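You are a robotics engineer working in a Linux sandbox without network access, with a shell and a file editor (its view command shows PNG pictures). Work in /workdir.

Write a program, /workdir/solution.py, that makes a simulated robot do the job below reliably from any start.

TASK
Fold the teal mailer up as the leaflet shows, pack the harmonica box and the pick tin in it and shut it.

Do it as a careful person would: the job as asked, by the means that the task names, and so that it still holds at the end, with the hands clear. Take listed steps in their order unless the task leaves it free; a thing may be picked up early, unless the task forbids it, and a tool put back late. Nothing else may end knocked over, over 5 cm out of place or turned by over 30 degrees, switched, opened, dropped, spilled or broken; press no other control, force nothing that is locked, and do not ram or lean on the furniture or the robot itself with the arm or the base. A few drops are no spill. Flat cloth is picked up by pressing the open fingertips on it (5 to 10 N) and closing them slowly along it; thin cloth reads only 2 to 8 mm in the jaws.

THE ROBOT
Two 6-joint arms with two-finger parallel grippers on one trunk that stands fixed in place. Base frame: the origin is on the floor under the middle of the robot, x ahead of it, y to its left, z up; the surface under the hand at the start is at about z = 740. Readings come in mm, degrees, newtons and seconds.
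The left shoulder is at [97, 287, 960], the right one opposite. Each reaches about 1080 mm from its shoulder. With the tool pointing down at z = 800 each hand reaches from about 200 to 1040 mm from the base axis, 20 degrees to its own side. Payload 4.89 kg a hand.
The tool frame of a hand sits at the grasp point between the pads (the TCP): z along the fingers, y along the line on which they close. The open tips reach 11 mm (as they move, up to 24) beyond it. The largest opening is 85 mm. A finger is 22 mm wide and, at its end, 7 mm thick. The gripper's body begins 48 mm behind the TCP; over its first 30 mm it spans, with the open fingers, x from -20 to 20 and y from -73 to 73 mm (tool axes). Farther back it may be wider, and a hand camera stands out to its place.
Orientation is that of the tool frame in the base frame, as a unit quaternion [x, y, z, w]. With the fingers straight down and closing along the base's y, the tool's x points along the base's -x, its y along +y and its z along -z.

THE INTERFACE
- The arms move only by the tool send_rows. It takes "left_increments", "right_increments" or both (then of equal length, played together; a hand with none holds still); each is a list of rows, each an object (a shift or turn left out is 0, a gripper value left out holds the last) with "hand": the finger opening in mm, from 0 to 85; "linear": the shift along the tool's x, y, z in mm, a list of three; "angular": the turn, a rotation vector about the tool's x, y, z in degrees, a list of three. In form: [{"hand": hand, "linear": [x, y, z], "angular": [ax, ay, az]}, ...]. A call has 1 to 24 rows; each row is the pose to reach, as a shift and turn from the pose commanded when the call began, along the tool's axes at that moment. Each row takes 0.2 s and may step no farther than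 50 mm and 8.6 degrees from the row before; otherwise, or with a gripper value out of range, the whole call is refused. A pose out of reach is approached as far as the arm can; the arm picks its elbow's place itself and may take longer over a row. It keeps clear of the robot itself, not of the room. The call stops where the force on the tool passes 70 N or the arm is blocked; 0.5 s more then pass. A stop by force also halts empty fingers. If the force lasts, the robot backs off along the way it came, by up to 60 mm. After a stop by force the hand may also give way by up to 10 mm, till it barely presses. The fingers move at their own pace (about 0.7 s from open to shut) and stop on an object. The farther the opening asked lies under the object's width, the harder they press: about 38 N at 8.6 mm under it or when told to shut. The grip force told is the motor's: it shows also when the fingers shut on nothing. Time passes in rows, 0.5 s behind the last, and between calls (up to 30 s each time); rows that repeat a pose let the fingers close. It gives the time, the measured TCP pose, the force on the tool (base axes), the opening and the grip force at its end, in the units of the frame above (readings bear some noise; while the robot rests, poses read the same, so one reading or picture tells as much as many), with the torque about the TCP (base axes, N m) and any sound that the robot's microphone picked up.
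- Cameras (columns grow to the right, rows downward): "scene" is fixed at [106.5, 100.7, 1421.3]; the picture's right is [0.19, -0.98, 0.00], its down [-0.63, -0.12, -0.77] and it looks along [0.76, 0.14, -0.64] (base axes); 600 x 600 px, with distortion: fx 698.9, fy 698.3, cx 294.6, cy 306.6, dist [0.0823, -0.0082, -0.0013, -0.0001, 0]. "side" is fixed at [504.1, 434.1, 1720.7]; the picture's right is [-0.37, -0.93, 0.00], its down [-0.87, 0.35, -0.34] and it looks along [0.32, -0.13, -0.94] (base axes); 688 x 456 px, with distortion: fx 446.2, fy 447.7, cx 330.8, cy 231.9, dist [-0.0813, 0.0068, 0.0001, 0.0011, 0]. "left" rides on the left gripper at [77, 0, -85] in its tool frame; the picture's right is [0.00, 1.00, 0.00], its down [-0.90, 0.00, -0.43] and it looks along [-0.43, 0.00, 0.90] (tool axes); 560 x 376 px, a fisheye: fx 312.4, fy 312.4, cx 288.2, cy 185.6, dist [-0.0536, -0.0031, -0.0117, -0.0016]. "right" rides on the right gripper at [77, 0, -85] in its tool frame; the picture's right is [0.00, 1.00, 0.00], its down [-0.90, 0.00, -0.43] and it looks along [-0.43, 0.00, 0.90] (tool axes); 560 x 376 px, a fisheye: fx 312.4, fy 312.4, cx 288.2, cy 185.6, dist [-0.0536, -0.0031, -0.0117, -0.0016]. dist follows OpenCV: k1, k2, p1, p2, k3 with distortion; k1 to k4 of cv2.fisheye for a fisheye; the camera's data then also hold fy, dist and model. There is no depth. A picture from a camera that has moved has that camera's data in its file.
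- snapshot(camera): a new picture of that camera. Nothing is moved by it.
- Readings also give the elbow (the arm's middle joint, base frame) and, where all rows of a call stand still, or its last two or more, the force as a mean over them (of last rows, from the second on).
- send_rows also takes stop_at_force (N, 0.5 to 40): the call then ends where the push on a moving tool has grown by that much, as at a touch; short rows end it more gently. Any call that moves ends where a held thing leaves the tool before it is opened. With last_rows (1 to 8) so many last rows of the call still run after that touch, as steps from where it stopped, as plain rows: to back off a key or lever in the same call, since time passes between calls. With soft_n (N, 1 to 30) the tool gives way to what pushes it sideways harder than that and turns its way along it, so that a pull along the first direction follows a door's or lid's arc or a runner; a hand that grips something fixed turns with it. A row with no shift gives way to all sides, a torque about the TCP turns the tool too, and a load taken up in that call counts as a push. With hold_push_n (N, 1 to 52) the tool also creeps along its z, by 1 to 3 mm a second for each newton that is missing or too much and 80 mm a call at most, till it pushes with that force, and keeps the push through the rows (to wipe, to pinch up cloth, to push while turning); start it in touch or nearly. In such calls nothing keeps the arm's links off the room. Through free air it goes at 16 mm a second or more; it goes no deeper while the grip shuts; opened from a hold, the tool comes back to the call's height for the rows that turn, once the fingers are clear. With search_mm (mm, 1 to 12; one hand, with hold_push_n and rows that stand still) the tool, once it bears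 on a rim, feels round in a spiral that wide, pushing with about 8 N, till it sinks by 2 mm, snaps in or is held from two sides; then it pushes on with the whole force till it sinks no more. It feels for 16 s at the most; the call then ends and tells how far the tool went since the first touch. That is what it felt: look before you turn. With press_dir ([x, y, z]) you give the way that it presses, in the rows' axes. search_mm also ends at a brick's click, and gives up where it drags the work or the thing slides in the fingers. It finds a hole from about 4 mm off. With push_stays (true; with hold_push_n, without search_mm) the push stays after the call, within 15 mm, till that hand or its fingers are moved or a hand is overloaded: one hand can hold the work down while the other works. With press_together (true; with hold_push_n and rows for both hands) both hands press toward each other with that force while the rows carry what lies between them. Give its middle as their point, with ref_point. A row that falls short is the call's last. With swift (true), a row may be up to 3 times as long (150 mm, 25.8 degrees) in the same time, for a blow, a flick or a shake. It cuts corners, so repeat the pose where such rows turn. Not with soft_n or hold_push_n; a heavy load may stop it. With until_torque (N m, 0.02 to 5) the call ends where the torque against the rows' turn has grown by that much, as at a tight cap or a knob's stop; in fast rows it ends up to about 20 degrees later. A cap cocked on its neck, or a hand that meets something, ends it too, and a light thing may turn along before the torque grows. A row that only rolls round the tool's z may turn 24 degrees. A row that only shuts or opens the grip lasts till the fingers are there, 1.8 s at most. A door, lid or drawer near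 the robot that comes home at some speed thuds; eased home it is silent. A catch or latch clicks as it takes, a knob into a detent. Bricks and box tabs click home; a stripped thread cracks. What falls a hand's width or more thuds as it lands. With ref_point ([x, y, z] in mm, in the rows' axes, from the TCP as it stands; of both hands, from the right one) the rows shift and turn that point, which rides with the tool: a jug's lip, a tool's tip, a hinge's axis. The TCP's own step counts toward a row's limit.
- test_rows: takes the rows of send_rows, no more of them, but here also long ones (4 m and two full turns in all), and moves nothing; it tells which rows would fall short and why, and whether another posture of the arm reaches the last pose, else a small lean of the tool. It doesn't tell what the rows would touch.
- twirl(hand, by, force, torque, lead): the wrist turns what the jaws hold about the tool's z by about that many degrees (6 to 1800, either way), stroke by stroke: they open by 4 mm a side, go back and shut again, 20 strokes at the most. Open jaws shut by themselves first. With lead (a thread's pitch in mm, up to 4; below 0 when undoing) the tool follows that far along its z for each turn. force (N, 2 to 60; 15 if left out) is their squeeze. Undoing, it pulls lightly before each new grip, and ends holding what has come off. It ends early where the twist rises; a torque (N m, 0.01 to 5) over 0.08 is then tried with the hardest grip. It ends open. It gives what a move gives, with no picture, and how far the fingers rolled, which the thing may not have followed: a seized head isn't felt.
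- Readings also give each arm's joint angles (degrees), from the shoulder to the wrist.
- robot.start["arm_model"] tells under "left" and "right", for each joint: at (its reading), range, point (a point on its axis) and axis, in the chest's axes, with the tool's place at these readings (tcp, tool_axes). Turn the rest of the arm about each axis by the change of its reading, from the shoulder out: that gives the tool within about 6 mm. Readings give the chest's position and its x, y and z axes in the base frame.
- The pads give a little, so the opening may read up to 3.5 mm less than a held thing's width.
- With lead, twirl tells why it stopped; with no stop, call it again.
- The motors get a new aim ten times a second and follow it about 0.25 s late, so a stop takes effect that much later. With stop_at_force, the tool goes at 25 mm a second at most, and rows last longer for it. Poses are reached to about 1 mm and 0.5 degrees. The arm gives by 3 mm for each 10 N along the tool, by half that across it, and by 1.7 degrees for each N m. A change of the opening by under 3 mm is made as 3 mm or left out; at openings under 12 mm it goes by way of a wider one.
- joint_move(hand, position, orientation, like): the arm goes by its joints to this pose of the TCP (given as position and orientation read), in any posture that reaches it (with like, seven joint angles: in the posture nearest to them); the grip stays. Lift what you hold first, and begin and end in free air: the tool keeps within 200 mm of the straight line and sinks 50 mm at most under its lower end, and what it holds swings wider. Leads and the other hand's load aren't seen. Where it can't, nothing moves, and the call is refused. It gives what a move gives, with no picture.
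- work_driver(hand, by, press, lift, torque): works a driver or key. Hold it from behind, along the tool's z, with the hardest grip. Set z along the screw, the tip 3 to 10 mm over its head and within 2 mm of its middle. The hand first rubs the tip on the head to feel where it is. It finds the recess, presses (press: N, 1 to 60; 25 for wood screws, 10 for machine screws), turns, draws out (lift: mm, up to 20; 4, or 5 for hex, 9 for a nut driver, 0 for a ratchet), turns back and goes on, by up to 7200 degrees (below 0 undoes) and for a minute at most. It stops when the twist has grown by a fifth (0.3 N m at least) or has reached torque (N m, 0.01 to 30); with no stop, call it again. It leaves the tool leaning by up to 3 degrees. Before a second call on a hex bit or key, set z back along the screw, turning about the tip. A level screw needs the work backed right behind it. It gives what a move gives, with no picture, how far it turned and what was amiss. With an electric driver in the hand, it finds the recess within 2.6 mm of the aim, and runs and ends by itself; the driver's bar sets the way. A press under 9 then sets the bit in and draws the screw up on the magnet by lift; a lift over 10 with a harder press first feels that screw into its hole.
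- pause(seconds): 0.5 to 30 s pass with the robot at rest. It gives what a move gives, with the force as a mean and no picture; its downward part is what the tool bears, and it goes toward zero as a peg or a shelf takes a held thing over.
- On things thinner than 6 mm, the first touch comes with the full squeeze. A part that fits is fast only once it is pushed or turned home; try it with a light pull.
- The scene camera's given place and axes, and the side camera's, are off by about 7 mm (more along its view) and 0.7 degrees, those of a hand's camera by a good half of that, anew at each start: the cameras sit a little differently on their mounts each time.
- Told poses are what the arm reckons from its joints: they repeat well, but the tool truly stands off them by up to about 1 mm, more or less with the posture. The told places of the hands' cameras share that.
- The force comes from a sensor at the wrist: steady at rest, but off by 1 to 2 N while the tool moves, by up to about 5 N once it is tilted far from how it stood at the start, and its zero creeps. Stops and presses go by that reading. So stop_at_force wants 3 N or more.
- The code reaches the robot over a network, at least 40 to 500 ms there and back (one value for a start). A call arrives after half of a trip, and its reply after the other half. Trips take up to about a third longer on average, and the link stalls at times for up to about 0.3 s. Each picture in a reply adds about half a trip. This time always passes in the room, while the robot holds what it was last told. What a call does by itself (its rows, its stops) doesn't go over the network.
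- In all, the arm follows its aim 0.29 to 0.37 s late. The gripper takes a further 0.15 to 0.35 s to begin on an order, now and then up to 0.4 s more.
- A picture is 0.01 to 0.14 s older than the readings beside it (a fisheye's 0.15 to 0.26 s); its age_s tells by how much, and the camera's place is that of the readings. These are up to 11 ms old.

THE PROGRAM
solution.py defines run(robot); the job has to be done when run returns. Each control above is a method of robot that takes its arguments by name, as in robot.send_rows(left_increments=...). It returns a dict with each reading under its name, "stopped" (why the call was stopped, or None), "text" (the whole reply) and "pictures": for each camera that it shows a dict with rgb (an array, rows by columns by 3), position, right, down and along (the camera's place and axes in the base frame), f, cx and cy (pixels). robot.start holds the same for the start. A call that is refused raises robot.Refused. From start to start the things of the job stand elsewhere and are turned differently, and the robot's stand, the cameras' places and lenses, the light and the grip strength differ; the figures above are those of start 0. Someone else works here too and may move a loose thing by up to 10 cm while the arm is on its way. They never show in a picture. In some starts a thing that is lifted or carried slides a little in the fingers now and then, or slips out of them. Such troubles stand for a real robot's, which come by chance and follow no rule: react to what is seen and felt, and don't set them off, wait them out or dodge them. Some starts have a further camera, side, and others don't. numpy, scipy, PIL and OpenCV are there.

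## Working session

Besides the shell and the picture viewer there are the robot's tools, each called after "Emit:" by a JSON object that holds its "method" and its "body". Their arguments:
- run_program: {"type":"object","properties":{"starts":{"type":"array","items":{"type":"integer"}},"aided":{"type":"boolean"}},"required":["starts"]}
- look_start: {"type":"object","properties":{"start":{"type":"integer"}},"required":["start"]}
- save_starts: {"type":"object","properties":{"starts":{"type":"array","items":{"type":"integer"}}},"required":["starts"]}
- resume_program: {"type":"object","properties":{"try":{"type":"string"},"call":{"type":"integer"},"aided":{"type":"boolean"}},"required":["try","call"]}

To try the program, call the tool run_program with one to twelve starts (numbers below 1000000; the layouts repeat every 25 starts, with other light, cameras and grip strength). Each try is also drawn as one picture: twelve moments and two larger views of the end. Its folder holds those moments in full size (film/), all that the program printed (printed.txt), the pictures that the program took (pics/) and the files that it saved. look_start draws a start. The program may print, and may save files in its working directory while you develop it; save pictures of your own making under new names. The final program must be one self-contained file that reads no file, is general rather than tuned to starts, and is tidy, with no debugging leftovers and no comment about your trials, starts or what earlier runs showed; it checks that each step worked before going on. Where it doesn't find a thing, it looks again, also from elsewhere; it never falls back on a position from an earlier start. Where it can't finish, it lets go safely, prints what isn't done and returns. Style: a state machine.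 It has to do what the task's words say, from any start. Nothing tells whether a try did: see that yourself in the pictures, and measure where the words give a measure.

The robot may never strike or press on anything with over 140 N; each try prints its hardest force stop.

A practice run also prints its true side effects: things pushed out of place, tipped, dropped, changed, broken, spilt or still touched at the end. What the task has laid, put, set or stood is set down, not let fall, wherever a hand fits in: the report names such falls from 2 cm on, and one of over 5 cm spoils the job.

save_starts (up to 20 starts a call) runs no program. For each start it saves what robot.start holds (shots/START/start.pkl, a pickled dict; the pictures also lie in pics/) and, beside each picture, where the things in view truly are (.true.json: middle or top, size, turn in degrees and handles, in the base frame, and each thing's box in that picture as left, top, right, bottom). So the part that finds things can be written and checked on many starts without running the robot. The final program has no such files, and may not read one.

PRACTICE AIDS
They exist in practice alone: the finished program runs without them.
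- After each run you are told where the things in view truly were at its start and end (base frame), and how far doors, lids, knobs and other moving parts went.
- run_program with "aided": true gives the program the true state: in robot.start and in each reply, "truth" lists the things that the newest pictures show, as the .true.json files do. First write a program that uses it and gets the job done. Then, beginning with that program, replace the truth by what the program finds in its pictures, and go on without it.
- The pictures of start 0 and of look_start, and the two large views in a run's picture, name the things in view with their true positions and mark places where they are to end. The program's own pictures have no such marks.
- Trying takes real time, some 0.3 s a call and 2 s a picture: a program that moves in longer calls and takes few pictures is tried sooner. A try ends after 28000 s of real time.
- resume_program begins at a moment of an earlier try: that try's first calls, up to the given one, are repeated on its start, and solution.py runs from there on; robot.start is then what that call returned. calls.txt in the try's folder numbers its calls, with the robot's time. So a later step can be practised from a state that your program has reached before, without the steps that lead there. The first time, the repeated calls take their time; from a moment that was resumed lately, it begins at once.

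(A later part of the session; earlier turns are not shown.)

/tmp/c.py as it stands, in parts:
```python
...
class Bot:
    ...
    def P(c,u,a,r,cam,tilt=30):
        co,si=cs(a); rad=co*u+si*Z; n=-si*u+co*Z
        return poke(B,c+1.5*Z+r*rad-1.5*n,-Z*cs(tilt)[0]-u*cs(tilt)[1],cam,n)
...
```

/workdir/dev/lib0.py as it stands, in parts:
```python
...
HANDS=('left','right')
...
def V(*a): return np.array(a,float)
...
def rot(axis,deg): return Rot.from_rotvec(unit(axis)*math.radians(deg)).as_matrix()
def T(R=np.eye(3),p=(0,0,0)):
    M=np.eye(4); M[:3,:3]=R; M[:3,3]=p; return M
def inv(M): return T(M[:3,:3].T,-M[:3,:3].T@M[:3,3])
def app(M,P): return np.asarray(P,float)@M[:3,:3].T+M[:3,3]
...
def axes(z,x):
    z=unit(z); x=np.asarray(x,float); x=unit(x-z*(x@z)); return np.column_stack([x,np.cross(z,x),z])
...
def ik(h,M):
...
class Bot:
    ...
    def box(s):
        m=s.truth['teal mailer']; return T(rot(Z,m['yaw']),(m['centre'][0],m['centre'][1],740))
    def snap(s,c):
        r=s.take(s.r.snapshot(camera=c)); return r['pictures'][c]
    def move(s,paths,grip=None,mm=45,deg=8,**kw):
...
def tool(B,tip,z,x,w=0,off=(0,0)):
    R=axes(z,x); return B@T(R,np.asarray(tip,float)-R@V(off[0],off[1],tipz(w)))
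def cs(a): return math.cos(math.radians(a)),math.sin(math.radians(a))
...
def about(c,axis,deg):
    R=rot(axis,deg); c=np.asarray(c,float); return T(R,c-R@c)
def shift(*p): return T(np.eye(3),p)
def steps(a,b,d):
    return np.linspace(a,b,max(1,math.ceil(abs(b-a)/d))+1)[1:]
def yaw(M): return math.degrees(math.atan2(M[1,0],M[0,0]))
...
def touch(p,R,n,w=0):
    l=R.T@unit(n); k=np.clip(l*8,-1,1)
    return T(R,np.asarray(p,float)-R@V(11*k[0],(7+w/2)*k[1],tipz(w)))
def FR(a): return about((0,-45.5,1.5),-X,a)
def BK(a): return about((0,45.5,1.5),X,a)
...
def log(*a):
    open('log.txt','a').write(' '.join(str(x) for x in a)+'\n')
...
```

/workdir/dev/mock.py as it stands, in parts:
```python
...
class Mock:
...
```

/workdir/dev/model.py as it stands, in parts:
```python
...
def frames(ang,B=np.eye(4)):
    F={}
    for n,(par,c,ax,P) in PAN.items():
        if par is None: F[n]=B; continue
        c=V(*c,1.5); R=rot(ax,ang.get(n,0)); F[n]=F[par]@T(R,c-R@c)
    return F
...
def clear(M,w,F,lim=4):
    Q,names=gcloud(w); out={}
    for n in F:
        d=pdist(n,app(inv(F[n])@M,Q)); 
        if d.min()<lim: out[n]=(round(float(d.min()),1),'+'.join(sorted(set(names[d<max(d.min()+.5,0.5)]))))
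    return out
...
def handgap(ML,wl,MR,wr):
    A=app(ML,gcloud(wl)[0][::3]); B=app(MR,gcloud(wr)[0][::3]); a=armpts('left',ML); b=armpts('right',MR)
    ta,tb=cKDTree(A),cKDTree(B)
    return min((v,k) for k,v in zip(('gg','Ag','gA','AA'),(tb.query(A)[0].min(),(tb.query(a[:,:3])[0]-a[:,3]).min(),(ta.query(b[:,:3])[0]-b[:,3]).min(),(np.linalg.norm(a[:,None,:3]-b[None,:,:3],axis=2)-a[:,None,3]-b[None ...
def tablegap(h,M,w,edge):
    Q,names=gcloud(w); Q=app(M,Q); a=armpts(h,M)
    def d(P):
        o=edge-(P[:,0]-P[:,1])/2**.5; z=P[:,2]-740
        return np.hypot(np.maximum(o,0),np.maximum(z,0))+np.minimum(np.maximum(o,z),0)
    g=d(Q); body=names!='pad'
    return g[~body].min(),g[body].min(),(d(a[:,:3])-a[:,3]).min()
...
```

Emit:
{"method": "run_program", "body": {"starts": [10,7,4,15], "aided": true}}

```text
start 10: the program ran to its end; ended at 73 s after 55 calls; force stops 0; side effects: none; picture: runs/015_start10/film.png
truly, at the start (base frame, mm): teal mailer middle [779.0, 332.0, 741.0], turned -115.0 degrees; harmonica box middle [1060.0, 562.0, 750.0], turned 164.0 degrees; teal mailer inside top [783.0, 330.0, 743.0], turned -115.0 degrees; pick tin middle [517.0, 105.0, 748.0], turned -8.0 degrees; yellow patch plug middle [654.0, -68.0, 747.0], turned -43.0 degrees; yellow patch plug middle [682.0, -96.0, 747.0], turned -43.0 degrees; teal mailer right inner wall middle [701.0, 168.0, 741.0], turned to -0.0 degrees (shut 90.0, open 0.0); yellow patch lead middle [581.0, -169.0, 743.0]; teal mailer right wall top middle [715.0, 198.0, 741.0], turned to -0.0 degrees (shut 90.0, open 0.0); blue patch plug middle [710.0, -124.0, 747.0], turned -43.0 degrees; teal mailer right outer wall middle [730.0, 229.0, 741.0], turned to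 -0.0 degrees (shut 90.0, open 0.0); teal mailer right front ear middle [669.0, 274.0, 741.0], turned to -0.0 degrees (shut 90.0, open 0.0); blue patch plug middle [739.0, -152.0, 747.0], turned -43.0 degrees; blue patch lead middle [637.0, -225.0, 743.0]; teal mailer right back ear middle [803.0, 210.0, 741.0], turned to 0.0 degrees (shut 90.0, open 0.0); purple patch plug middle [767.0, -181.0, 747.0], turned -43.0 degrees
truly, at the end (base frame, mm): teal mailer middle [808.0, 323.0, 742.0], turned -117.0 degrees; harmonica box middle [915.0, 541.0, 750.0], turned 164.0 degrees; teal mailer inside top [811.0, 321.0, 743.0], turned -117.0 degrees; pick tin middle [517.0, 105.0, 748.0], turned -8.0 degrees; teal mailer left inner wall middle [891.0, 484.0, 742.0], turned to 0.0 degrees (shut 90.0, open 0.0); teal mailer left wall top middle [876.0, 454.0, 742.0], turned to 0.0 degrees (shut 90.0, open 0.0); teal mailer left outer wall middle [860.0, 424.0, 742.0], turned to 0.0 degrees (shut 90.0, open 0.0); teal mailer left back ear middle [920.0, 377.0, 742.0], turned to 0.1 degrees (shut 90.0, open 0.0); teal mailer left front ear middle [787.0, 446.0, 742.0], turned to 0.1 degrees (shut 90.0, open 0.0); teal mailer left lid wing middle [984.0, 338.0, 742.0], turned to 0.0 degrees (shut 90.0, open 0.0); yellow patch lead middle [581.0, -169.0, 743.0]; teal mailer back wall middle [875.0, 288.0, 742.0], turned to 0.0 degrees (shut 90.0, open 0.0); teal mailer front wall middle [741.0, 358.0, 742.0], turned to 0.1 degrees (shut 90.0, open 0.0); red patch plug middle [1199.0, 478.0, 747.0], turned 137.0 degrees; yellow patch plug middle [654.0, -68.0, 747.0], turned -43.0 degrees; teal mailer lid middle [941.0, 254.0, 742.0], turned to 0.0 degrees (shut 90.0, open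 0.0)
truly, parts that move: teal mailer right inner wall turns from 90 (shut) to 0 (open) degrees: -0 at the start, -0 to -0 on the way, -0 at the end; teal mailer right wall top turns from 90 (shut) to 0 (open) degrees: -0 at the start, -0 to -0 on the way, -0 at the end; teal mailer right outer wall turns from 90 (shut) to 0 (open) degrees: -0 at the start, -0 to 0.1 on the way, 0 at the end; teal mailer right front ear turns from 90 (shut) to 0 (open) degrees: -0 at the start, -0 to 0.1 on the way, 0.1 at the end; teal mailer right back ear turns from 90 (shut) to 0 (open) degrees: 0 at the start, 0 to 0.1 on the way, 0.1 at the end; teal mailer back wall turns from 90 (shut) to 0 (open) degrees: -0 at the start, -0 to -0 on the way, 0 at the end; teal mailer front wall turns from 90 (shut) to 0 (open) degrees: 0 at the start, 0 to 0.1 on the way, 0.1 at the end; teal mailer left back ear turns from 90 (shut) to 0 (open) degrees: 0 at the start, 0 to 0.1 on the way, 0.1 at the end
open 2.5 F0 [-2.2  0.5  5.8] F [ 0.6 -0.7  4.6] slip [ 23.5 -26.5] [ 22.5 -26.5] yaw -1
open 6 F0 [-4.6  0.1 12.2] F [-5.8  2.7 11.4] slip [-9.5 18.5] [-9.5 18.5] yaw 0
open 12 F0 [-8.7  0.9 25.1] F [ 5.7 -5.3 21.8] slip [ 8.5 -9.5] [ 6.5 -8.5] yaw -2
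open6 slow F0 [-3.7  0.  11.8] F [-3.8  3.2  8.9] slip [-2.5 12.5] [-2.5 12.5] yaw 1
turn 3 F0 [-2.8  0.8  6.7] F [-1.   0.5  6.4] slip [-1. -1.] [-1. -1.] yaw -30
stopped: stopped in row 1 (left hand): the held thing left the tool; the comman []
turn 10 F0 [-6.9  0.6 19.8] F [ 0.5 -0.9 14.5] slip [-1.  1.] [-2.  1.] yaw 30
closed 3 F0 [-1.5  0.4  5.5] F [ 1.  -1.5  6. ] slip [ 19.5 -18.5] [ 19.5 -18.5] yaw -1
closed 8 F0 [-5.9  0.2 17. ] F [-6.2  4.7 15.6] slip [-8.5 12.5] [-8.5 12.5] yaw 1
lean F0 [-0.9 -0.3  8.1] F [ 1.  -2.3  7.1] slip [ 17.5 -16.5] [ 16.5 -15.5] yaw -1
leanx F0 [-3.4  1.3  7.5] F [-3.6  3.4  7.8] slip [-12.5  16.5] [-12.5  16.5] yaw 1
harm [-1.1, -0.7, 5.5] [2.2, -1.1, 5.3] [3.5 0.1 0. ] 0

start 7: the program ran to its end; ended at 83 s after 55 calls; force stops 0; side effects: none; picture: runs/015_start7/film.png
truly, at the start (base frame, mm): teal mailer middle [792.0, 269.0, 741.0], turned 176.0 degrees; harmonica box middle [1024.0, 490.0, 750.0], turned 144.0 degrees; teal mailer inside top [792.0, 265.0, 743.0], turned 176.0 degrees; pick tin middle [624.0, 24.0, 748.0], turned 55.0 degrees; yellow patch plug middle [689.0, -103.0, 747.0], turned -43.0 degrees; teal mailer right lid wing middle [689.0, 126.0, 741.0], turned to 0.0 degrees (shut 90.0, open 0.0); teal mailer right inner wall middle [612.0, 281.0, 741.0], turned to -0.0 degrees (shut 90.0, open 0.0); teal mailer right front ear middle [698.0, 350.0, 741.0], turned to -0.0 degrees (shut 90.0, open 0.0); teal mailer right wall top middle [645.0, 279.0, 741.0], turned to -0.0 degrees (shut 90.0, open 0.0); yellow patch plug middle [717.0, -131.0, 747.0], turned -43.0 degrees; yellow patch lead middle [616.0, -205.0, 743.0]; teal mailer right outer wall middle [679.0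, 277.0, 741.0], turned to -0.0 degrees (shut 90.0, open 0.0); teal mailer tuck flap middle [778.0, 49.0, 741.0], turned to -0.0 degrees (shut 90.0, open 0.0); teal mailer right back ear middle [688.0, 201.0, 741.0], turned to 0.0 degrees (shut 90.0, open 0.0); blue patch plug middle [746.0, -159.0, 747.0], turned -43.0 degrees; teal mailer lid middle [783.0, 119.0, 741.0], turned to -0.0 degrees (shut 90.0, open 0.0)
truly, at the end (base frame, mm): teal mailer middle [812.0, 272.0, 741.0], turned 174.0 degrees; harmonica box middle [879.0, 480.0, 750.0], turned 144.0 degrees; teal mailer inside top [811.0, 268.0, 743.0], turned 174.0 degrees; pick tin middle [624.0, 24.0, 748.0], turned 55.0 degrees; teal mailer left front ear middle [918.0, 336.0, 742.0], turned to 0.1 degrees (shut 90.0, open 0.0); teal mailer front wall middle [819.0, 348.0, 742.0], turned to 0.1 degrees (shut 90.0, open 0.0); yellow patch lead middle [616.0, -205.0, 743.0]; teal mailer right front ear middle [720.0, 356.0, 742.0], turned to 0.1 degrees (shut 90.0, open 0.0); teal mailer left outer wall middle [925.0, 261.0, 742.0], turned to 0.0 degrees (shut 90.0, open 0.0); teal mailer left wall top middle [959.0, 258.0, 742.0], turned to -0.0 degrees (shut 90.0, open 0.0); yellow patch plug middle [689.0, -103.0, 747.0], turned -43.0 degrees; teal mailer left inner wall middle [992.0, 254.0, 742.0], turned to 0.0 degrees (shut 90.0, open 0.0); yellow patch plug middle [717.0, -131.0, 747.0], turned -43.0 degrees; blue patch lead middle [673.0, -261.0, 743.0]; blue patch plug middle [746.0, -159.0, 747.0], turned -43.0 degrees; teal mailer right outer wall middle [698.0, 284.0, 742.0], turned to 0.0 degrees (shut 90.0, open 0.0)
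truly, parts that move: teal mailer right lid wing turns from 90 (shut) to 0 (open) degrees: 0 at the start, 0 to 0 on the way, 0 at the end; teal mailer right inner wall turns from 90 (shut) to 0 (open) degrees: -0 at the start, -0 to -0 on the way, -0 at the end; teal mailer right front ear turns from 90 (shut) to 0 (open) degrees: -0 at the start, -0 to 0.1 on the way, 0.1 at the end; teal mailer right wall top turns from 90 (shut) to 0 (open) degrees: -0 at the start, -0 to -0 on the way, -0 at the end; teal mailer right outer wall turns from 90 (shut) to 0 (open) degrees: -0 at the start, -0 to -0 on the way, 0 at the end; teal mailer tuck flap turns from 90 (shut) to 0 (open) degrees: -0 at the start, -0 to -0 on the way, -0 at the end; teal mailer right back ear turns from 90 (shut) to 0 (open) degrees: 0 at the start, 0 to 0.1 on the way, 0.1 at the end; teal mailer lid turns from 90 (shut) to 0 (open) degrees: -0 at the start, -0 to -0 on the way, -0 at the end
open 2.5 F0 [-1.   0.   4.1] F [ 1.5 -1.8  4.3] slip [ 22.5 -21.5] [ 22.5 -21.5] yaw 1
open 6 F0 [-3.9  0.4 11.9] F [-3.9  3.1 10.9] slip [-10.5  16.5] [-10.5  16.5] yaw -1
open 12 F0 [-7.4  0.6 21.6] F [ 5.2 -5.4 18.6] slip [ 7.5 -6.5] [ 5.5 -5.5] yaw 0
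open6 slow F0 [-3.4  0.  11.6] F [-3.6  3.2 10.2] slip [-6.5 12.5] [-6.5 12.5] yaw 0
turn 3 F0 [-2.7  0.2  6.2] F [-0.2  0.   5.3] slip [-1. -1.] [-1. -1.] yaw -30
turn 10 F0 [-6.1  0.5 18.6] F [-0.3 -1.6 14.2] slip [-2.  2.] [-3.  3.] yaw 29
closed 3 F0 [-2.1  1.   5.6] F [ 1.4 -2.2  6.6] slip [ 18.5 -17.5] [ 18.5 -17.5] yaw 1
closed 8 F0 [-4.7  0.2 16.1] F [-4.8  4.8 16. ] slip [-5.5  9.5] [-5.5  9.5] yaw -1
lean F0 [-1.4  0.4  8.2] F [ 0.1 -2.2  7.5] slip [ 13.5 -10.5] [ 13.5 -10.5] yaw 2
leanx F0 [-1.2  0.6  4.8] F [0.2 0.7 4.4] slip [-13.5  17.5] [-13.5  17.5] yaw -3
harm [0.5, -0.2, 5.3] [2.5, -1.1, 6.8] [5.6 0.9 0. ] 0

start 4: the program ran to its end; ended at 86 s after 55 calls; force stops 0; side effects: none; picture: runs/015_start4/film.png
truly, at the start (base frame, mm): teal mailer middle [802.0, 337.0, 741.0], turned -105.0 degrees; harmonica box middle [1057.0, 553.0, 750.0], turned -125.0 degrees; teal mailer inside top [806.0, 336.0, 743.0], turned -105.0 degrees; pick tin middle [590.0, 62.0, 748.0], turned -159.0 degrees; yellow patch plug middle [654.0, -68.0, 747.0], turned -43.0 degrees; yellow patch plug middle [682.0, -96.0, 747.0], turned -43.0 degrees; yellow patch lead middle [581.0, -169.0, 743.0]; blue patch plug middle [710.0, -124.0, 747.0], turned -43.0 degrees; blue patch plug middle [739.0, -152.0, 747.0], turned -43.0 degrees; blue patch lead middle [637.0, -225.0, 743.0]; purple patch plug middle [767.0, -181.0, 747.0], turned -43.0 degrees; teal mailer right inner wall middle [755.0, 163.0, 741.0], turned to -0.0 degrees (shut 90.0, open 0.0); teal mailer right wall top middle [763.0, 195.0, 741.0], turned to -0.0 degrees (shut 90.0, open 0.0); purple patch lead middle [694.0, -282.0, 743.0]; purple patch plug middle [795.0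, -209.0, 747.0], turned -43.0 degrees; teal mailer right front ear middle [704.0, 261.0, 741.0], turned to -0.0 degrees (shut 90.0, open 0.0)
truly, at the end (base frame, mm): teal mailer middle [807.0, 325.0, 742.0], turned -98.0 degrees; harmonica box middle [917.0, 534.0, 750.0], turned -125.0 degrees; teal mailer inside top [811.0, 325.0, 743.0], turned -98.0 degrees; pick tin middle [590.0, 62.0, 748.0], turned -159.0 degrees; teal mailer left inner wall middle [832.0, 504.0, 742.0], turned to 0.0 degrees (shut 90.0, open 0.0); teal mailer left wall top middle [827.0, 472.0, 742.0], turned to 0.0 degrees (shut 90.0, open 0.0); teal mailer left back ear middle [894.0, 414.0, 742.0], turned to 0.3 degrees (shut 90.0, open 0.0); teal mailer left lid wing middle [968.0, 398.0, 742.0], turned to 0.0 degrees (shut 90.0, open 0.0); teal mailer left outer wall middle [822.0, 438.0, 742.0], turned to -0.0 degrees (shut 90.0, open 0.0); yellow patch lead middle [581.0, -169.0, 743.0]; teal mailer left front ear middle [747.0, 434.0, 742.0], turned to 0.3 degrees (shut 90.0, open 0.0); teal mailer back wall middle [882.0, 315.0, 742.0], turned to -0.0 degrees (shut 90.0, open 0.0); yellow patch plug middle [654.0, -68.0, 747.0], turned -43.0 degrees; teal mailer lid middle [956.0, 305.0, 742.0], turned to 0.0 degrees (shut 90.0, open 0.0); yellow patch plug middle [682.0, -96.0, 747.0], turned -43.0 degrees; teal mailer tuck flap middle [1026.0, 295.0, 742.0], turned to 0.0 degrees (shut 90.0, open 0.0)
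truly, parts that move: teal mailer right inner wall turns from 90 (shut) to 0 (open) degrees: -0 at the start, -0 to -0 on the way, 0 at the end; teal mailer right wall top turns from 90 (shut) to 0 (open) degrees: -0 at the start, -0 to -0 on the way, -0 at the end; teal mailer right front ear turns from 90 (shut) to 0 (open) degrees: -0 at the start, -0 to 0.1 on the way, 0.1 at the end; teal mailer back wall turns from 90 (shut) to 0 (open) degrees: -0 at the start, -0 to -0 on the way, -0 at the end; teal mailer left back ear turns from 90 (shut) to 0 (open) degrees: 0 at the start, 0 to 0.3 on the way, 0.3 at the end; teal mailer front wall turns from 90 (shut) to 0 (open) degrees: 0 at the start, 0 to 0.2 on the way, 0.2 at the end; teal mailer left outer wall turns from 90 (shut) to 0 (open) degrees: -0 at the start, -0 to -0 on the way, -0 at the end; teal mailer right back ear turns from 90 (shut) to 0 (open) degrees: 0 at the start, 0 to 0.1 on the way, 0.1 at the end
open 2.5 F0 [-0.8  0.2  4.2] F [ 1.5 -1.4  4.5] slip [ 23.5 -25.5] [ 22.5 -25.5] yaw -1
open 6 F0 [-3.2 -0.4 10.9] F [-4.   3.5  9.8] slip [-10.5  19.5] [-10.5  19.5] yaw 1
open 12 F0 [-6.6 -0.3 21.7] F [ 5.7 -4.9 18.3] slip [ 7.5 -9.5] [ 5.5 -8.5] yaw -3
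open6 slow F0 [-3.1  0.4 11. ] F [-4.7  2.5 10.5] slip [-2.5 11.5] [-2.5 11.5] yaw 1
turn 3 F0 [-1.2 -0.5  4.8] F [-0.6  0.1  5. ] slip [0. 0.] [0. 0.] yaw -29
stopped: stopped in row 1 (left hand): the held thing left the tool; the comman []
turn 10 F0 [-5.9  0.  17.8] F [-0.3 -0.6 13. ] slip [-1.  1.] [-2.  1.] yaw 29
closed 3 F0 [ 0.2 -1.7  6. ] F [ 1.8 -2.   5.9] slip [ 18.5 -17.5] [ 17.5 -16.5] yaw -1
closed 8 F0 [-4.5  0.  14.9] F [-6.1  4.4 14.3] slip [-9.5 12.5] [-9.5 12.5] yaw 2
lean F0 [-0.7  1.2  7.7] F [ 2.2 -1.6  7.7] slip [ 19.5 -18.5] [ 19.5 -18.5] yaw -1
leanx F0 [-1.9 -0.1  5.1] F [-2.2  2.3  5. ] slip [-17.5  20.5] [-17.5  20.5] yaw 1
harm [-0.4, 1.2, 3.9] [2.6, 1.5, 4.5] [8.7 0.8 0. ] 0

start 15: the program ran to its end; ended at 91 s after 55 calls; force stops 0; side effects: none; picture: runs/015_start15/film.png
truly, at the start (base frame, mm): teal mailer middle [789.0, 300.0, 741.0], turned -149.0 degrees; harmonica box middle [1094.0, 499.0, 750.0], turned -3.0 degrees; teal mailer inside top [791.0, 297.0, 743.0], turned -149.0 degrees; pick tin middle [630.0, 80.0, 748.0], turned 100.0 degrees; yellow patch plug middle [689.0, -103.0, 747.0], turned -43.0 degrees; yellow patch plug middle [717.0, -131.0, 747.0], turned -43.0 degrees; yellow patch lead middle [616.0, -205.0, 743.0]; blue patch plug middle [746.0, -159.0, 747.0], turned -43.0 degrees; blue patch plug middle [774.0, -188.0, 747.0], turned -43.0 degrees; blue patch lead middle [673.0, -261.0, 743.0]; purple patch plug middle [802.0, -216.0, 747.0], turned -43.0 degrees; teal mailer right lid wing middle [786.0, 124.0, 741.0], turned to 0.0 degrees (shut 90.0, open 0.0); teal mailer right inner wall middle [635.0, 207.0, 741.0], turned to -0.0 degrees (shut 90.0, open 0.0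); teal mailer right back ear middle [743.0, 185.0, 741.0], turned to 0.0 degrees (shut 90.0, open 0.0); teal mailer right front ear middle [666.0, 313.0, 741.0], turned to -0.0 degrees (shut 90.0, open 0.0); teal mailer right wall top middle [663.0, 224.0, 741.0], turned to -0.0 degrees (shut 90.0, open 0.0)
truly, at the end (base frame, mm): teal mailer middle [824.0, 284.0, 742.0], turned -151.0 degrees; harmonica box middle [950.0, 488.0, 750.0], turned -3.0 degrees; teal mailer inside top [826.0, 281.0, 743.0], turned -151.0 degrees; pick tin middle [630.0, 80.0, 748.0], turned 100.0 degrees; teal mailer left inner wall middle [983.0, 371.0, 742.0], turned to 0.0 degrees (shut 90.0, open 0.0); teal mailer left front ear middle [876.0, 397.0, 742.0], turned to 0.1 degrees (shut 90.0, open 0.0); teal mailer left wall top middle [954.0, 355.0, 742.0], turned to 0.0 degrees (shut 90.0, open 0.0); teal mailer left outer wall middle [925.0, 339.0, 742.0], turned to 0.0 degrees (shut 90.0, open 0.0); teal mailer left back ear middle [947.0, 267.0, 742.0], turned to 0.1 degrees (shut 90.0, open 0.0); teal mailer front wall middle [788.0, 351.0, 742.0], turned to 0.1 degrees (shut 90.0, open 0.0); yellow patch plug middle [689.0, -103.0, 747.0], turned -43.0 degrees; yellow patch lead middle [616.0, -205.0, 743.0]; yellow patch plug middle [717.0, -131.0, 747.0], turned -43.0 degrees; red patch plug middle [1234.0, 442.0, 747.0], turned 137.0 degrees; blue patch plug middle [746.0, -159.0, 747.0], turned -43.0 degrees; blue patch lead middle [673.0, -261.0, 743.0]
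truly, parts that move: teal mailer right lid wing turns from 90 (shut) to 0 (open) degrees: 0 at the start, 0 to 0 on the way, 0 at the end; teal mailer right inner wall turns from 90 (shut) to 0 (open) degrees: -0 at the start, -0 to -0 on the way, 0 at the end; teal mailer right back ear turns from 90 (shut) to 0 (open) degrees: 0 at the start, 0 to 0.1 on the way, 0.1 at the end; teal mailer right front ear turns from 90 (shut) to 0 (open) degrees: -0 at the start, -0 to 0.1 on the way, 0.1 at the end; teal mailer right wall top turns from 90 (shut) to 0 (open) degrees: -0 at the start, -0 to -0 on the way, -0 at the end; teal mailer back wall turns from 90 (shut) to 0 (open) degrees: -0 at the start, -0 to -0 on the way, 0 at the end; teal mailer front wall turns from 90 (shut) to 0 (open) degrees: 0 at the start, 0 to 0.1 on the way, 0.1 at the end; teal mailer right outer wall turns from 90 (shut) to 0 (open) degrees: -0 at the start, -0 to -0 on the way, 0 at the end
open 2.5 F0 [-1.1 -0.5  5.4] F [ 1.6 -2.1  4.6] slip [ 22.5 -22.5] [ 21.5 -22.5] yaw 0
stopped: stopped in row 1 (left hand): the held thing left the tool; the comman []
open 6 F0 [-3.9 -0.3 12.1] F [-3.8  2.4 10.2] slip [-7.5 15.5] [-7.5 15.5] yaw -1
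stopped: stopped in row 1 (left hand): the held thing left the tool; the comman []
open 12 F0 [-6.4  0.1 22.4] F [ 5.6 -5.5 19.3] slip [  9.5 -11.5] [  7.5 -10.5] yaw -1
open6 slow F0 [-4.4 -0.1 11.8] F [-3.1  1.8  8.4] slip [-5.5 12.5] [-5.5 12.5] yaw 0
turn 3 F0 [-1.9  0.1  5.4] F [-0.9 -0.6  5.1] slip [-1. -1.] [-1. -1.] yaw -29
stopped: stopped in row 1 (left hand): the held thing left the tool; the comman []
turn 10 F0 [-6.9 -0.1 19.8] F [ 0.4 -1.7 12.3] slip [-1.  1.] [-1.  2.] yaw 29
closed 3 F0 [-0.8 -0.4  4.8] F [ 1.  -2.3  5. ] slip [ 27.5 -26.5] [ 27.5 -26.5] yaw 0
closed 8 F0 [-4.6 -0.1 15.6] F [-3.2  4.  13.1] slip [-6.5 10.5] [-6.5  9.5] yaw 0
lean F0 [-2.1 -0.6  8.4] F [ 0.3 -2.1  8. ] slip [ 18.5 -16.5] [ 18.5 -16.5] yaw 1
leanx F0 [-2.1  2.2  5.2] F [-1.2  3.5  5.9] slip [-18.5  21.5] [-18.5  21.5] yaw -1
harm [-2.4, -0.7, 6.7] [0.8, -0.9, 6.4] [5.6 0.4 0. ] 0
IK? left [-12.8  78.8   0.   78.8  90.   -8.4] -1.4366704449661256
```

```bash
cd /workdir; cat runs/014_start2/calls.txt | tail -24
cat > dev/x4.py <<'E'
NAME={1:'right',-1:'left'}
def hold(B,s,a,out=0,x=38,lean=30):
    co,si=cs(lean)
    return B@FR(a)@tool(np.eye(4),(s*x+s*si*out,-80-co*out,1.5),(-s*si,co,0),X,3)
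def leanR(s,a): return axes((-s*cs(a)[1],0,-cs(a)[0]),-Y)
def back(M,d): return M@shift(0,0,-d)
def LID(l): return BK(90)@about((0,106.4,1.5),X,l)
def TUCK(l,t): return LID(l)@about((0,194,1.5),X,t)
def ear(B,s,F,e,a,lean=50,r=30,hh=27):
    co,si=cs(a); n=F[:3,:3]@V(-s*si,0,co)
    return B@touch(app(F,(s*(80+r*co+1.5*si),e*(45.5+hh),1.5+r*si-1.5*co)),leanR(s,lean),n)
def flap(B,s,a,r,lean,y=-15):
    co,si=cs(a)
    return B@touch((s*(83.1+r*co+1.5*si),y,1.5+r*si-1.5*co),leanR(s,lean),(-s*si,0,co))
def inner(B,s,x,z,w,lean=0,y=-10): return B@tool(np.eye(4),(s*x,y,z),leanR(s,lean)[:,2],-Y,w,off=(0,s*w/2))
def run(robot):
    b=Bot(robot); B=b.box(); b.edge=164; say(b,'start',B,True)
    R=axes((-.8,-.05,-.55),-Y)
    def p(a,r=175,x=55):
        F=BK(a); return B@touch(app(F,(x,45.5+r,-1)),R,F[:3,2])
    b.move({'right':[back(b.cmd['right'],60),B@T(R,(190,60,170)),p(22,185,170),p(26,180)]}); say(b,'behind',B)
    b.move({'right':[p(a) for a in (38,50,62,75,85,92,92)]},mm=25); say(b,'92',B,True)
    b.move({'right':[p(a) for a in (97,100,100)]},mm=25); say(b,'100',B,True)
    b.move({'right':[p(80),p(70),p(70,175,170)]}); say(b,'off',B,True)
    b.move({'right':[hold(B,1,90,110),hold(B,1,90,50),hold(B,1,90),hold(B,1,90)]},{'right':25}); say(b,'R at',B)
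    b.move({'right':[hold(B,1,90)]},{'right':0}); say(b,'R holds',B,True)
    b.move({'left':[b.cmd['left']]},{'left':25})
    s=-1; W='left'; H='right'; h=hold(B,1,90)
    F=FR(90); b.move({W:[back(b.cmd[W],70),back(ear(B,s,F,-1,-25),70)]}); say(b,'L off',B)
    b.move({W:[back(ear(B,s,F,-1,-25),40),ear(B,s,F,-1,-25)]},{W:0})
    b.move({W:[ear(B,s,F,-1,a) for a in (0,20,40,60,80,100,120,140,158,158)]}); say(b,'front ear',B,True)
    b.move({W:[ear(B,s,F,-1,a) for a in (130,100,75,60)]}); say(b,'off',B,True)
    G=BK(90)
    b.move({W:[B@shift(s*75,0,0)@inv(B)@ear(B,s,F,-1,60),B@shift(s*35,0,0)@inv(B)@ear(B,s,G,1,-20),ear(B,s,G,1,-20)]}); say(b,'behind',B)
    b.move({W:[ear(B,s,G,1,a) for a in (0,20,40,60,80,100,120,140,155,155)]}); say(b,'back ear',B,True)
    b.move({W:[ear(B,s,G,1,a) for a in (130,100,75,60)]}); say(b,'off',B,True); b.snap('right')
    low=lambda x,z=1.5:B@touch((s*x,-15,z),leanR(s,50),-Z)
    b.move({W:[low(170,60),low(232,60),low(232)],H:[h,h,shift(0,0,40)@h]}); say(b,'lifted',B,True)
    b.move({W:[low(205),flap(B,s,12,116,50)]}); say(b,'under',B)
    b.move({W:[flap(B,s,20,115,50),flap(B,s,30,113,50)],H:[h]}); say(b,'30',B,True)
    b.move({W:[flap(B,s,a,l,n) for a,l,n in ((40,112,50),(50,110,50),(60,108,50),(70,105,45),(80,100,40),(92,98,35),(92,98,35))]}); say(b,'side up',B,True); b.snap('right')
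    def roll(a,r,lean,w):
        co,si=cs(a); n=V(-s*co,0,-si)
        return B@touch(V(s*80,-10,65)+r*V(-s*si,0,co)-1.5*n,leanR(s,lean),n,w)
    b.move({W:[roll(0,25,35,0)]*4},{W:56})
    b.move({W:[inner(B,s,x,z,56,l) for x,z,l in ((66,97,30),(57,92,25),(50,84,19),(45,76,12),(42,66,6),(42,55,3),(44,44,0),(48,34,0),(50,24,0))]}); say(b,'rolled',B,True)
    for w in (30,18,6):
        b.move({W:[inner(B,s,85.5-max(w,10),20,max(w,10))]*3},{W:w}); say(b,'pinch%d'%w,B,w==6)
    b.move({W:[inner(B,s,69.7,20,20)]},{W:20})
    b.move({W:[inner(B,s,69.7,80,20)]}); say(b,'away',B)
    top=lambda z:B@touch((s*79,-12,z),axes((-.2*s,.25,-1),-Y),-Z)
    b.move({W:[top(72)]*2},{W:0})
    b.move({W:[top(57)]*2}); say(b,'top',B,True)
    b.move({W:[top(100)]}); say(b,'done',B,True); b.snap('scene'); b.snap('right')
    def tk(l,t,d=0): return B@TUCK(l,t)@tool(np.eye(4),(-30,232+d,1.5),-Y,-X,3)
    b.move({W:[shift(0,0,130)@top(100),tk(0,0,50)]},{W:40}); b.move({W:[tk(0,0),tk(0,0)]}); say(b,'at tuck',B)
    b.move({W:[tk(0,0)]},{W:0}); say(b,'tuck held',B,True)
    b.move({W:[tk(-40*k,120*k) for k in steps(0,1,.08)]+[tk(-40,120)]}); say(b,'tuck 120',B,True)
    b.move({W:[tk(-40+50*k,120-60*k) for k in steps(0,1,.15)]}); b.move({W:[tk(10,60)]},{W:40}); b.move({W:[tk(10,60,45)]}); say(b,'tuck free',B,True); b.snap('scene')
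E
cat > dev/chk.py <<'E'
import sys,os,pickle,json,glob
from model import *
import mock
src=open('lib0.py').read()+open(sys.argv[1]).read(); open('../solution.py','w').write(src)
os.chdir('../tmp'); g={}; exec(src,g); m=mock.Mock(int(sys.argv[2]))
if len(sys.argv)>3:
    B=T(rot(Z,float(sys.argv[5])),(float(sys.argv[3]),float(sys.argv[4]),740))
    for t in m.start['truth']:
        if t['name']=='teal mailer': t['centre']=list(B[:3,3]); t['yaw']=yaw(B)
    for h,e in zip(HANDS,sys.argv[6:8]):
        M=eval(e,{**g,'B':B}); m.P[h]=M
        for d in (m.start,m.st): d[h+'_position']=list(M[:3,3]); d[h+'_orientation']=list(Rot.from_matrix(M[:3,:3]).as_quat())
bots=[]; tags=[]
def say(b,tag,B=None,out=False):
    if tag=='dragged':
        for t in m.start['truth']:
            if t['name']=='teal mailer': t['centre']=list(B[:3,3]); t['yaw']=yaw(B)
    bots[:]=[b]; tags.append((tag,len(m.log)))
g['say']=say; g['log']=lambda *a:None
g['run'](m); b=bots[0]; print('clock',m.st['clock'],'calls',m.calls)
i0=0; last=None
for tag,i1 in tags:
    if i1==i0: continue
    L=m.log[i0:i1]; hg=min(handgap(P['left'],w['left'],P['right'],w['right']) for P,w in L[::2]+L[-1:])
    tg={h:np.array([tablegap(h,P[h],w[h],b.edge) for P,w in L]).min(0) for h in HANDS}
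    q={h:np.array([ik(h,P[h])[0] for P,w in m.log[max(0,i0-1):i1]]) for h in HANDS}
    print('%-10s hands %4.0f%s table L%s R%s'%(tag,*hg,tg['left'].round(),tg['right'].round()),*[q[h][-1].round().astype(int) for h in HANDS],*[round(np.abs(np.diff(q[h],axis=0)).max()) for h in HANDS])
    i0=i1
pickle.dump((m.log,tags,b.box()),open('log.pkl','wb'))
E
cd dev; python3 chk.py x4.py 2 647 240 -82 "hold(B,-1,90)" "B@touch((79,-12,58),axes((-.2,.25,-1),-Y),-Z)"
cat > ../tmp/c1.py <<'E'
import sys; sys.path.insert(0,'/workdir/dev')
from model import *
g={}; exec(open('/workdir/solution.py').read(),g); globals().update({k:v for k,v in g.items() if k not in globals()})
I=np.eye(4); A=dict(front=90,back=90,fearR=90,bearR=90,outR=90,topR=90,inR=90)
for e,n,F in ((-1,'fearL',FR(90)),(1,'bearL',BK(90))):
    for a in (-20,0,20,60,100,140,158): print(n,a,clear(ear(I,-1,F,e,a),0,frames({**A,n:max(a,0),**({'fearL':92} if e>0 else {})})))
A.update(fearL=90,bearL=90,outL=90)
for x,z,l in ((66,97,30),(50,84,19),(42,55,3),(50,24,0)): print(x,z,clear(inner(I,-1,x,z,56,l),56,{k:v for k,v in frames(A).items() if k not in('inL','topL')}))
print(clear(hold(I,1,90),25,frames(A)),clear(hold(I,1,90),3,frames(A)))
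E
python3 ../tmp/c1.py
```

```text
28 56.6 s send_rows
29 58.7 s send_rows
30 58.8 s snapshot
31 60.5 s send_rows
32 62.0 s send_rows
33 64.4 s send_rows
34 65.7 s send_rows
35 67.0 s send_rows
36 68.2 s send_rows
37 69.5 s send_rows
38 70.6 s send_rows
39 72.0 s send_rows
40 73.1 s send_rows
41 75.0 s send_rows
42 81.1 s send_rows
43 84.8 s send_rows
44 86.5 s send_rows
45 88.0 s send_rows
46 90.0 s send_rows
47 91.7 s send_rows
48 94.0 s send_rows
49 95.7 s send_rows
50 99.4 s pause
51 99.5 s snapshot
IK? right [10.8 90.3  0.  89.2 34.5  0.7] -6.513389204443683
IK? right [18.  89.9  0.  99.2 35.  13.3] -16.33808495359267
clock 71.09999999999998 calls 35
behind     hands   25gg table L[ 42.  71. 138.] R[ 29.  36. 115.] [-13  26 121 144  60  84] [ 18  91   0 100  35  13] 0 30
92         hands   96gg table L[ 42.  71. 138.] R[ 53.  61. 139.] [-13  26 121 144  60  84] [ 20  52  64 129  35  17] 0 14
100        hands   78gg table L[ 42.  71. 138.] R[146. 154. 160.] [-13  26 121 144  60  84] [ 21  50  69 132  36  18] 0 3
off        hands  100gg table L[ 42.  71. 138.] R[125. 133. 160.] [-13  26 121 144  60  84] [ 11  56  56 112  34   1] 0 9
R at       hands   56gg table L[ 42.  71. 138.] R[ 31.  60. 138.] [-13  26 121 144  60  84] [ 30  51  78 141  62 -65] 0 8
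R holds    hands   56gg table L[ 42.  71. 138.] R[ 31.  60. 138.] [-13  26 121 144  60  84] [ 30  51  78 141  62 -65] 0 0
L off      hands   56gg table L[ 31.  60. 138.] R[ 31.  60. 138.] [-35  22 122 115  47 -39] [ 30  51  78 141  62 -65] 11 0
front ear  hands   83gg table L[18. 30. 93.] R[ 31.  60. 138.] [-23  34 118 136  42 -22] [ 30  51  78 141  62 -65] 8 0
off        hands   94gg table L[18. 30. 93.] R[ 31.  60. 138.] [-28  33 119 130  44 -29] [ 30  51  78 141  62 -65] 4 0
behind     hands  161gg table L[ 18.  39. 100.] R[ 31.  60. 138.] [-25  40 102 123  43 -25] [ 30  51  78 141  62 -65] 5 0
back ear   hands   97gg table L[18. 28. 89.] R[ 31.  60. 138.] [-22  38 111 133  42 -21] [ 30  51  78 141  62 -65] 4 0
off        hands  100gg table L[18. 28. 90.] R[ 31.  60. 138.] [-26  38 108 127  43 -26] [ 30  51  78 141  62 -65] 4 0
lifted     hands  154gg table L[ 32.  44. 117.] R[ 31.  60. 138.] [-39  37 110 116  49 -43] [ 30  47  77 137  62 -65] 4 2
under      hands  233gg table L[ 37.  65. 144.] R[ 71. 100. 160.] [-37  35 112 117  48 -41] [ 30  47  77 137  62 -65] 3 0
30         hands  212gg table L[ 48.  78. 159.] R[ 31.  60. 138.] [-35  31 112 114  47 -39] [ 30  51  78 141  62 -65] 2 4
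side up    hands  124gg table L[ 65.  91. 173.] R[ 31.  60. 138.] [-20  22 115 128  56 -15] [ 30  51  78 141  62 -65] 7 0
rolled     hands   52gg table L[ 24.  56. 144.] R[ 31.  60. 138.] [ -3  30 111 141  90   5] [ 30  51  78 141  62 -65] 7 0
pinch30    hands   55gg table L[ 20.  52. 144.] R[ 31.  60. 138.] [ -2  30 110 140  90   6] [ 30  51  78 141  62 -65] 1 0
pinch18    hands   60gg table L[ 20.  52. 145.] R[ 31.  60. 138.] [ -3  30 111 140  90   5] [ 30  51  78 141  62 -65] 1 0
pinch6     hands   65gg table L[ 20.  52. 145.] R[ 31.  60. 138.] [ -3  30 111 141  90   5] [ 30  51  78 141  62 -65] 0 0
away       hands   63gg table L[ 20.  52. 145.] R[ 31.  60. 138.] [ -3  23 109 132  90   5] [ 30  51  78 141  62 -65] 4 0
top        hands   70gg table L[ 57.  87. 177.] R[ 31.  60. 138.] [ -8  23 121 159  79   3] [ 30  51  78 141  62 -65] 8 0
done       hands   86gg table L[100. 130. 220.] R[ 31.  60. 138.] [ -8  18 120 152  79   3] [ 30  51  78 141  62 -65] 7 0
at tuck    hands   89gg table L[141. 171. 264.] R[ 31.  60. 138.] [  1  24  90 113  90 -81] [ 30  51  78 141  62 -65] 7 0
tuck held  hands  100gg table L[188. 220. 313.] R[ 31.  60. 138.] [  1  24  90 113  90 -81] [ 30  51  78 141  62 -65] 0 0
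tuck 120   hands   28gg table L[126.  88.  11.] R[ 31.  60. 138.] [  6  53 120 253 104 -87] [ 30  51  78 141  62 -65] 12 0
tuck free  hands   28gg table L[134.  98.  27.] R[ 31.  60. 138.] [ 11  36 139 244 108 -83] [ 30  51  78 141  62 -65] 6 0
fearL -20 {}
fearL 0 {'fearL': (0.0, 'pad')}
fearL 20 {'fearL': (-0.0, 'pad')}
fearL 60 {'fearL': (0.0, 'pad')}
fearL 100 {'fearL': (0.0, 'pad')}
fearL 140 {'fearL': (0.0, 'pad')}
fearL 158 {'front': (2.7, 'spr'), 'fearL': (0.0, 'pad')}
bearL -20 {}
bearL 0 {'bearL': (0.0, 'pad')}
bearL 20 {'bearL': (-0.0, 'pad')}
bearL 60 {'bearL': (0.0, 'pad'), 'wingL': (1.9, 'cpl+drv')}
bearL 100 {'fearL': (-1.3, 'pad'), 'bearL': (0.0, 'pad')}
bearL 140 {'bearL': (0.0, 'pad'), 'wingL': (1.5, 'pal')}
bearL 158 {'back': (2.7, 'spr'), 'bearL': (0.0, 'pad'), 'wingL': (-1.3, 'pal')}
66 97 {}
50 84 {}
42 55 {}
50 24 {}
{'topR': (-0.3, 'spr'), 'inR': (-0.3, 'spr')} {'front': (0.5, 'pad'), 'topR': (0.0, 'spr'), 'inR': (-0.5, 'spr')}
```

```bash
cd /workdir/dev; python3 - <<'E'
s=open('x4.py').read()
s=s.replace("def hold(B,s,a,out=0,x=38,lean=30):\n","def hold(B,s,a,out=0):\n    x,lean=(38,30) if s<0 else (32,27)\n")
s=s.replace("def ear(B,s,F,e,a,lean=50,r=30,hh=27):\n","def ear(B,s,F,e,a,lean=58,hh=27):\n    r=np.interp(a,(60,85,125,150),(30,24,24,28))\n")
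s=s.replace("    b.move({'right':[back(b.cmd['right'],60),B@T(R,(190,60,170)),p(22,185,170),p(26,180)]})","    b.move({'right':[back(b.cmd['right'],60),B@T(R,(200,20,170))]}); D=B@shift(45,-30,0)@inv(B); B=D@B\n    b.move({'left':[D@b.cmd['left']],'right':[B@T(R,(200,60,150))]},mm=20); b.move({'right':[p(22,180,170),p(26,178)]})")
s=s.replace("tk(-40*k,120*k) for k in steps(0,1,.08)]+[tk(-40,120)]","tk(-40*k,112*k) for k in steps(0,1,.08)]+[tk(-40,112)]").replace("120-60*k","112-52*k")
open('x4.py','w').write(s)
E
python3 chk.py x4.py 2 647 240 -82 "hold(B,-1,90)" "B@touch((79,-12,58),axes((-.2,.25,-1),-Y),-Z)" | cut -c1-130; python3 ../tmp/c1.py
```

```text
clock 73.49999999999999 calls 37
behind     hands   25gg table L[ 42.  71. 138.] R[ 27.  35. 113.] [ -8  25 124 149  60  90] [ 15  79  24 108  35   9] 2 13
92         hands   96gg table L[ 42.  71. 138.] R[ 53.  60. 138.] [ -8  25 124 149  60  90] [ 17  46  75 129  35  12] 0 6
100        hands   78gg table L[ 42.  71. 138.] R[146. 154. 160.] [ -8  25 124 149  60  90] [ 18  43  80 132  35  13] 0 3
off        hands  100gg table L[ 42.  71. 138.] R[125. 133. 160.] [ -8  25 124 149  60  90] [  8  50  67 111  35  -4] 0 7
R at       hands   45gg table L[ 42.  71. 138.] R[ 31.  61. 142.] [ -8  25 124 149  60  90] [ 29  45  87 142  65 -67] 0 7
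R holds    hands   45gg table L[ 42.  71. 138.] R[ 31.  61. 142.] [ -8  25 124 149  60  90] [ 29  45  87 142  65 -67] 0 0
L off      hands   45gg table L[ 31.  60. 138.] R[ 31.  61. 142.] [-35  23 127 114  41 -44] [ 29  45  87 142  65 -67] 12 0
front ear  hands   79gg table L[16. 13. 73.] R[ 31.  61. 142.] [-21  36 123 139  34 -24] [ 29  45  87 142  65 -67] 10 0
off        hands   90gg table L[16. 13. 74.] R[ 31.  61. 142.] [-26  34 124 131  36 -32] [ 29  45  87 142  65 -67] 3 0
behind     hands  157gg table L[16. 25. 81.] R[ 31.  61. 142.] [-23  40 107 124  35 -27] [ 29  45  87 142  65 -67] 7 0
back ear   hands   94gg table L[16. 13. 69.] R[ 31.  61. 142.] [-20  39 115 136  34 -22] [ 29  45  87 142  65 -67] 4 0
off        hands   99gg table L[16. 13. 70.] R[ 31.  61. 142.] [-24  39 113 128  35 -29] [ 29  45  87 142  65 -67] 4 0
lifted     hands  148gg table L[ 31.  37. 101.] R[ 31.  61. 142.] [-37  34 118 122  48 -40] [ 29  42  86 138  65 -67] 4 2
under      hands  227gg table L[ 21.  50. 130.] R[ 71. 101. 160.] [-34  32 119 124  46 -37] [ 29  42  86 138  65 -67] 3 0
30         hands  206gg table L[ 36.  64. 147.] R[ 31.  61. 142.] [-32  28 119 121  46 -35] [ 29  45  87 142  65 -67] 2 4
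side up    hands  116gg table L[ 62.  83. 163.] R[ 31.  61. 142.] [-16  20 120 134  55  -9] [ 29  45  87 142  65 -67] 7 0
rolled     hands   40gg table L[ 24.  56. 144.] R[ 31.  61. 142.] [  2  29 113 141  90  10] [ 29  45  87 142  65 -67] 7 0
pinch30    hands   47gg table L[ 20.  52. 144.] R[ 31.  61. 142.] [  3  29 112 141  90  11] [ 29  45  87 142  65 -67] 1 0
pinch18    hands   53gg table L[ 20.  52. 145.] R[ 31.  61. 142.] [  2  29 113 141  90  10] [ 29  45  87 142  65 -67] 1 0
pinch6     hands   57gg table L[ 20.  52. 145.] R[ 31.  61. 142.] [  2  28 113 142  90  10] [ 29  45  87 142  65 -67] 0 0
away       hands   52gg table L[ 20.  52. 145.] R[ 31.  61. 142.] [  2  22 111 133  90  10] [ 29  45  87 142  65 -67] 4 0
top        hands   58gg table L[ 57.  87. 177.] R[ 31.  61. 142.] [ -2  22 124 161  80   8] [ 29  45  87 142  65 -67] 9 0
done       hands   75gg table L[100. 130. 220.] R[ 31.  61. 142.] [ -2  17 122 154  80   8] [ 29  45  87 142  65 -67] 7 0
at tuck    hands   80gg table L[141. 171. 264.] R[ 31.  61. 142.] [  5  22  92 114  90 -77] [ 29  45  87 142  65 -67] 8 0
tuck held  hands   92gg table L[188. 220. 313.] R[ 31.  61. 142.] [  5  22  92 114  90 -77] [ 29  45  87 142  65 -67] 0 0
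tuck 120   hands   16gg table L[133. 107.  48.] R[ 31.  61. 142.] [ 13  46 123 240 110 -83] [ 29  45  87 142  65 -67] 11 0
tuck free  hands   19gg table L[135. 114.  58.] R[ 31.  61. 142.] [ 20  36 138 241 116 -80] [ 29  45  87 142  65 -67] 5 0
fearL -20 {}
fearL 0 {'fearL': (0.0, 'pad')}
fearL 20 {'fearL': (-0.0, 'pad')}
fearL 60 {'fearL': (-0.0, 'pad')}
fearL 100 {'fearL': (-0.0, 'pad')}
fearL 140 {'fearL': (0.0, 'pad')}
fearL 158 {'fearL': (0.0, 'pad')}
bearL -20 {}
bearL 0 {'bearL': (0.0, 'pad')}
bearL 20 {'bearL': (-0.0, 'pad')}
bearL 60 {'bearL': (-0.0, 'pad')}
bearL 100 {'bearL': (-0.0, 'pad')}
bearL 140 {'bearL': (0.0, 'pad')}
bearL 158 {'bearL': (0.0, 'pad'), 'wingL': (2.7, 'pal')}
66 97 {}
50 84 {}
42 55 {}
50 24 {}
{} {'front': (0.5, 'pad')}
```

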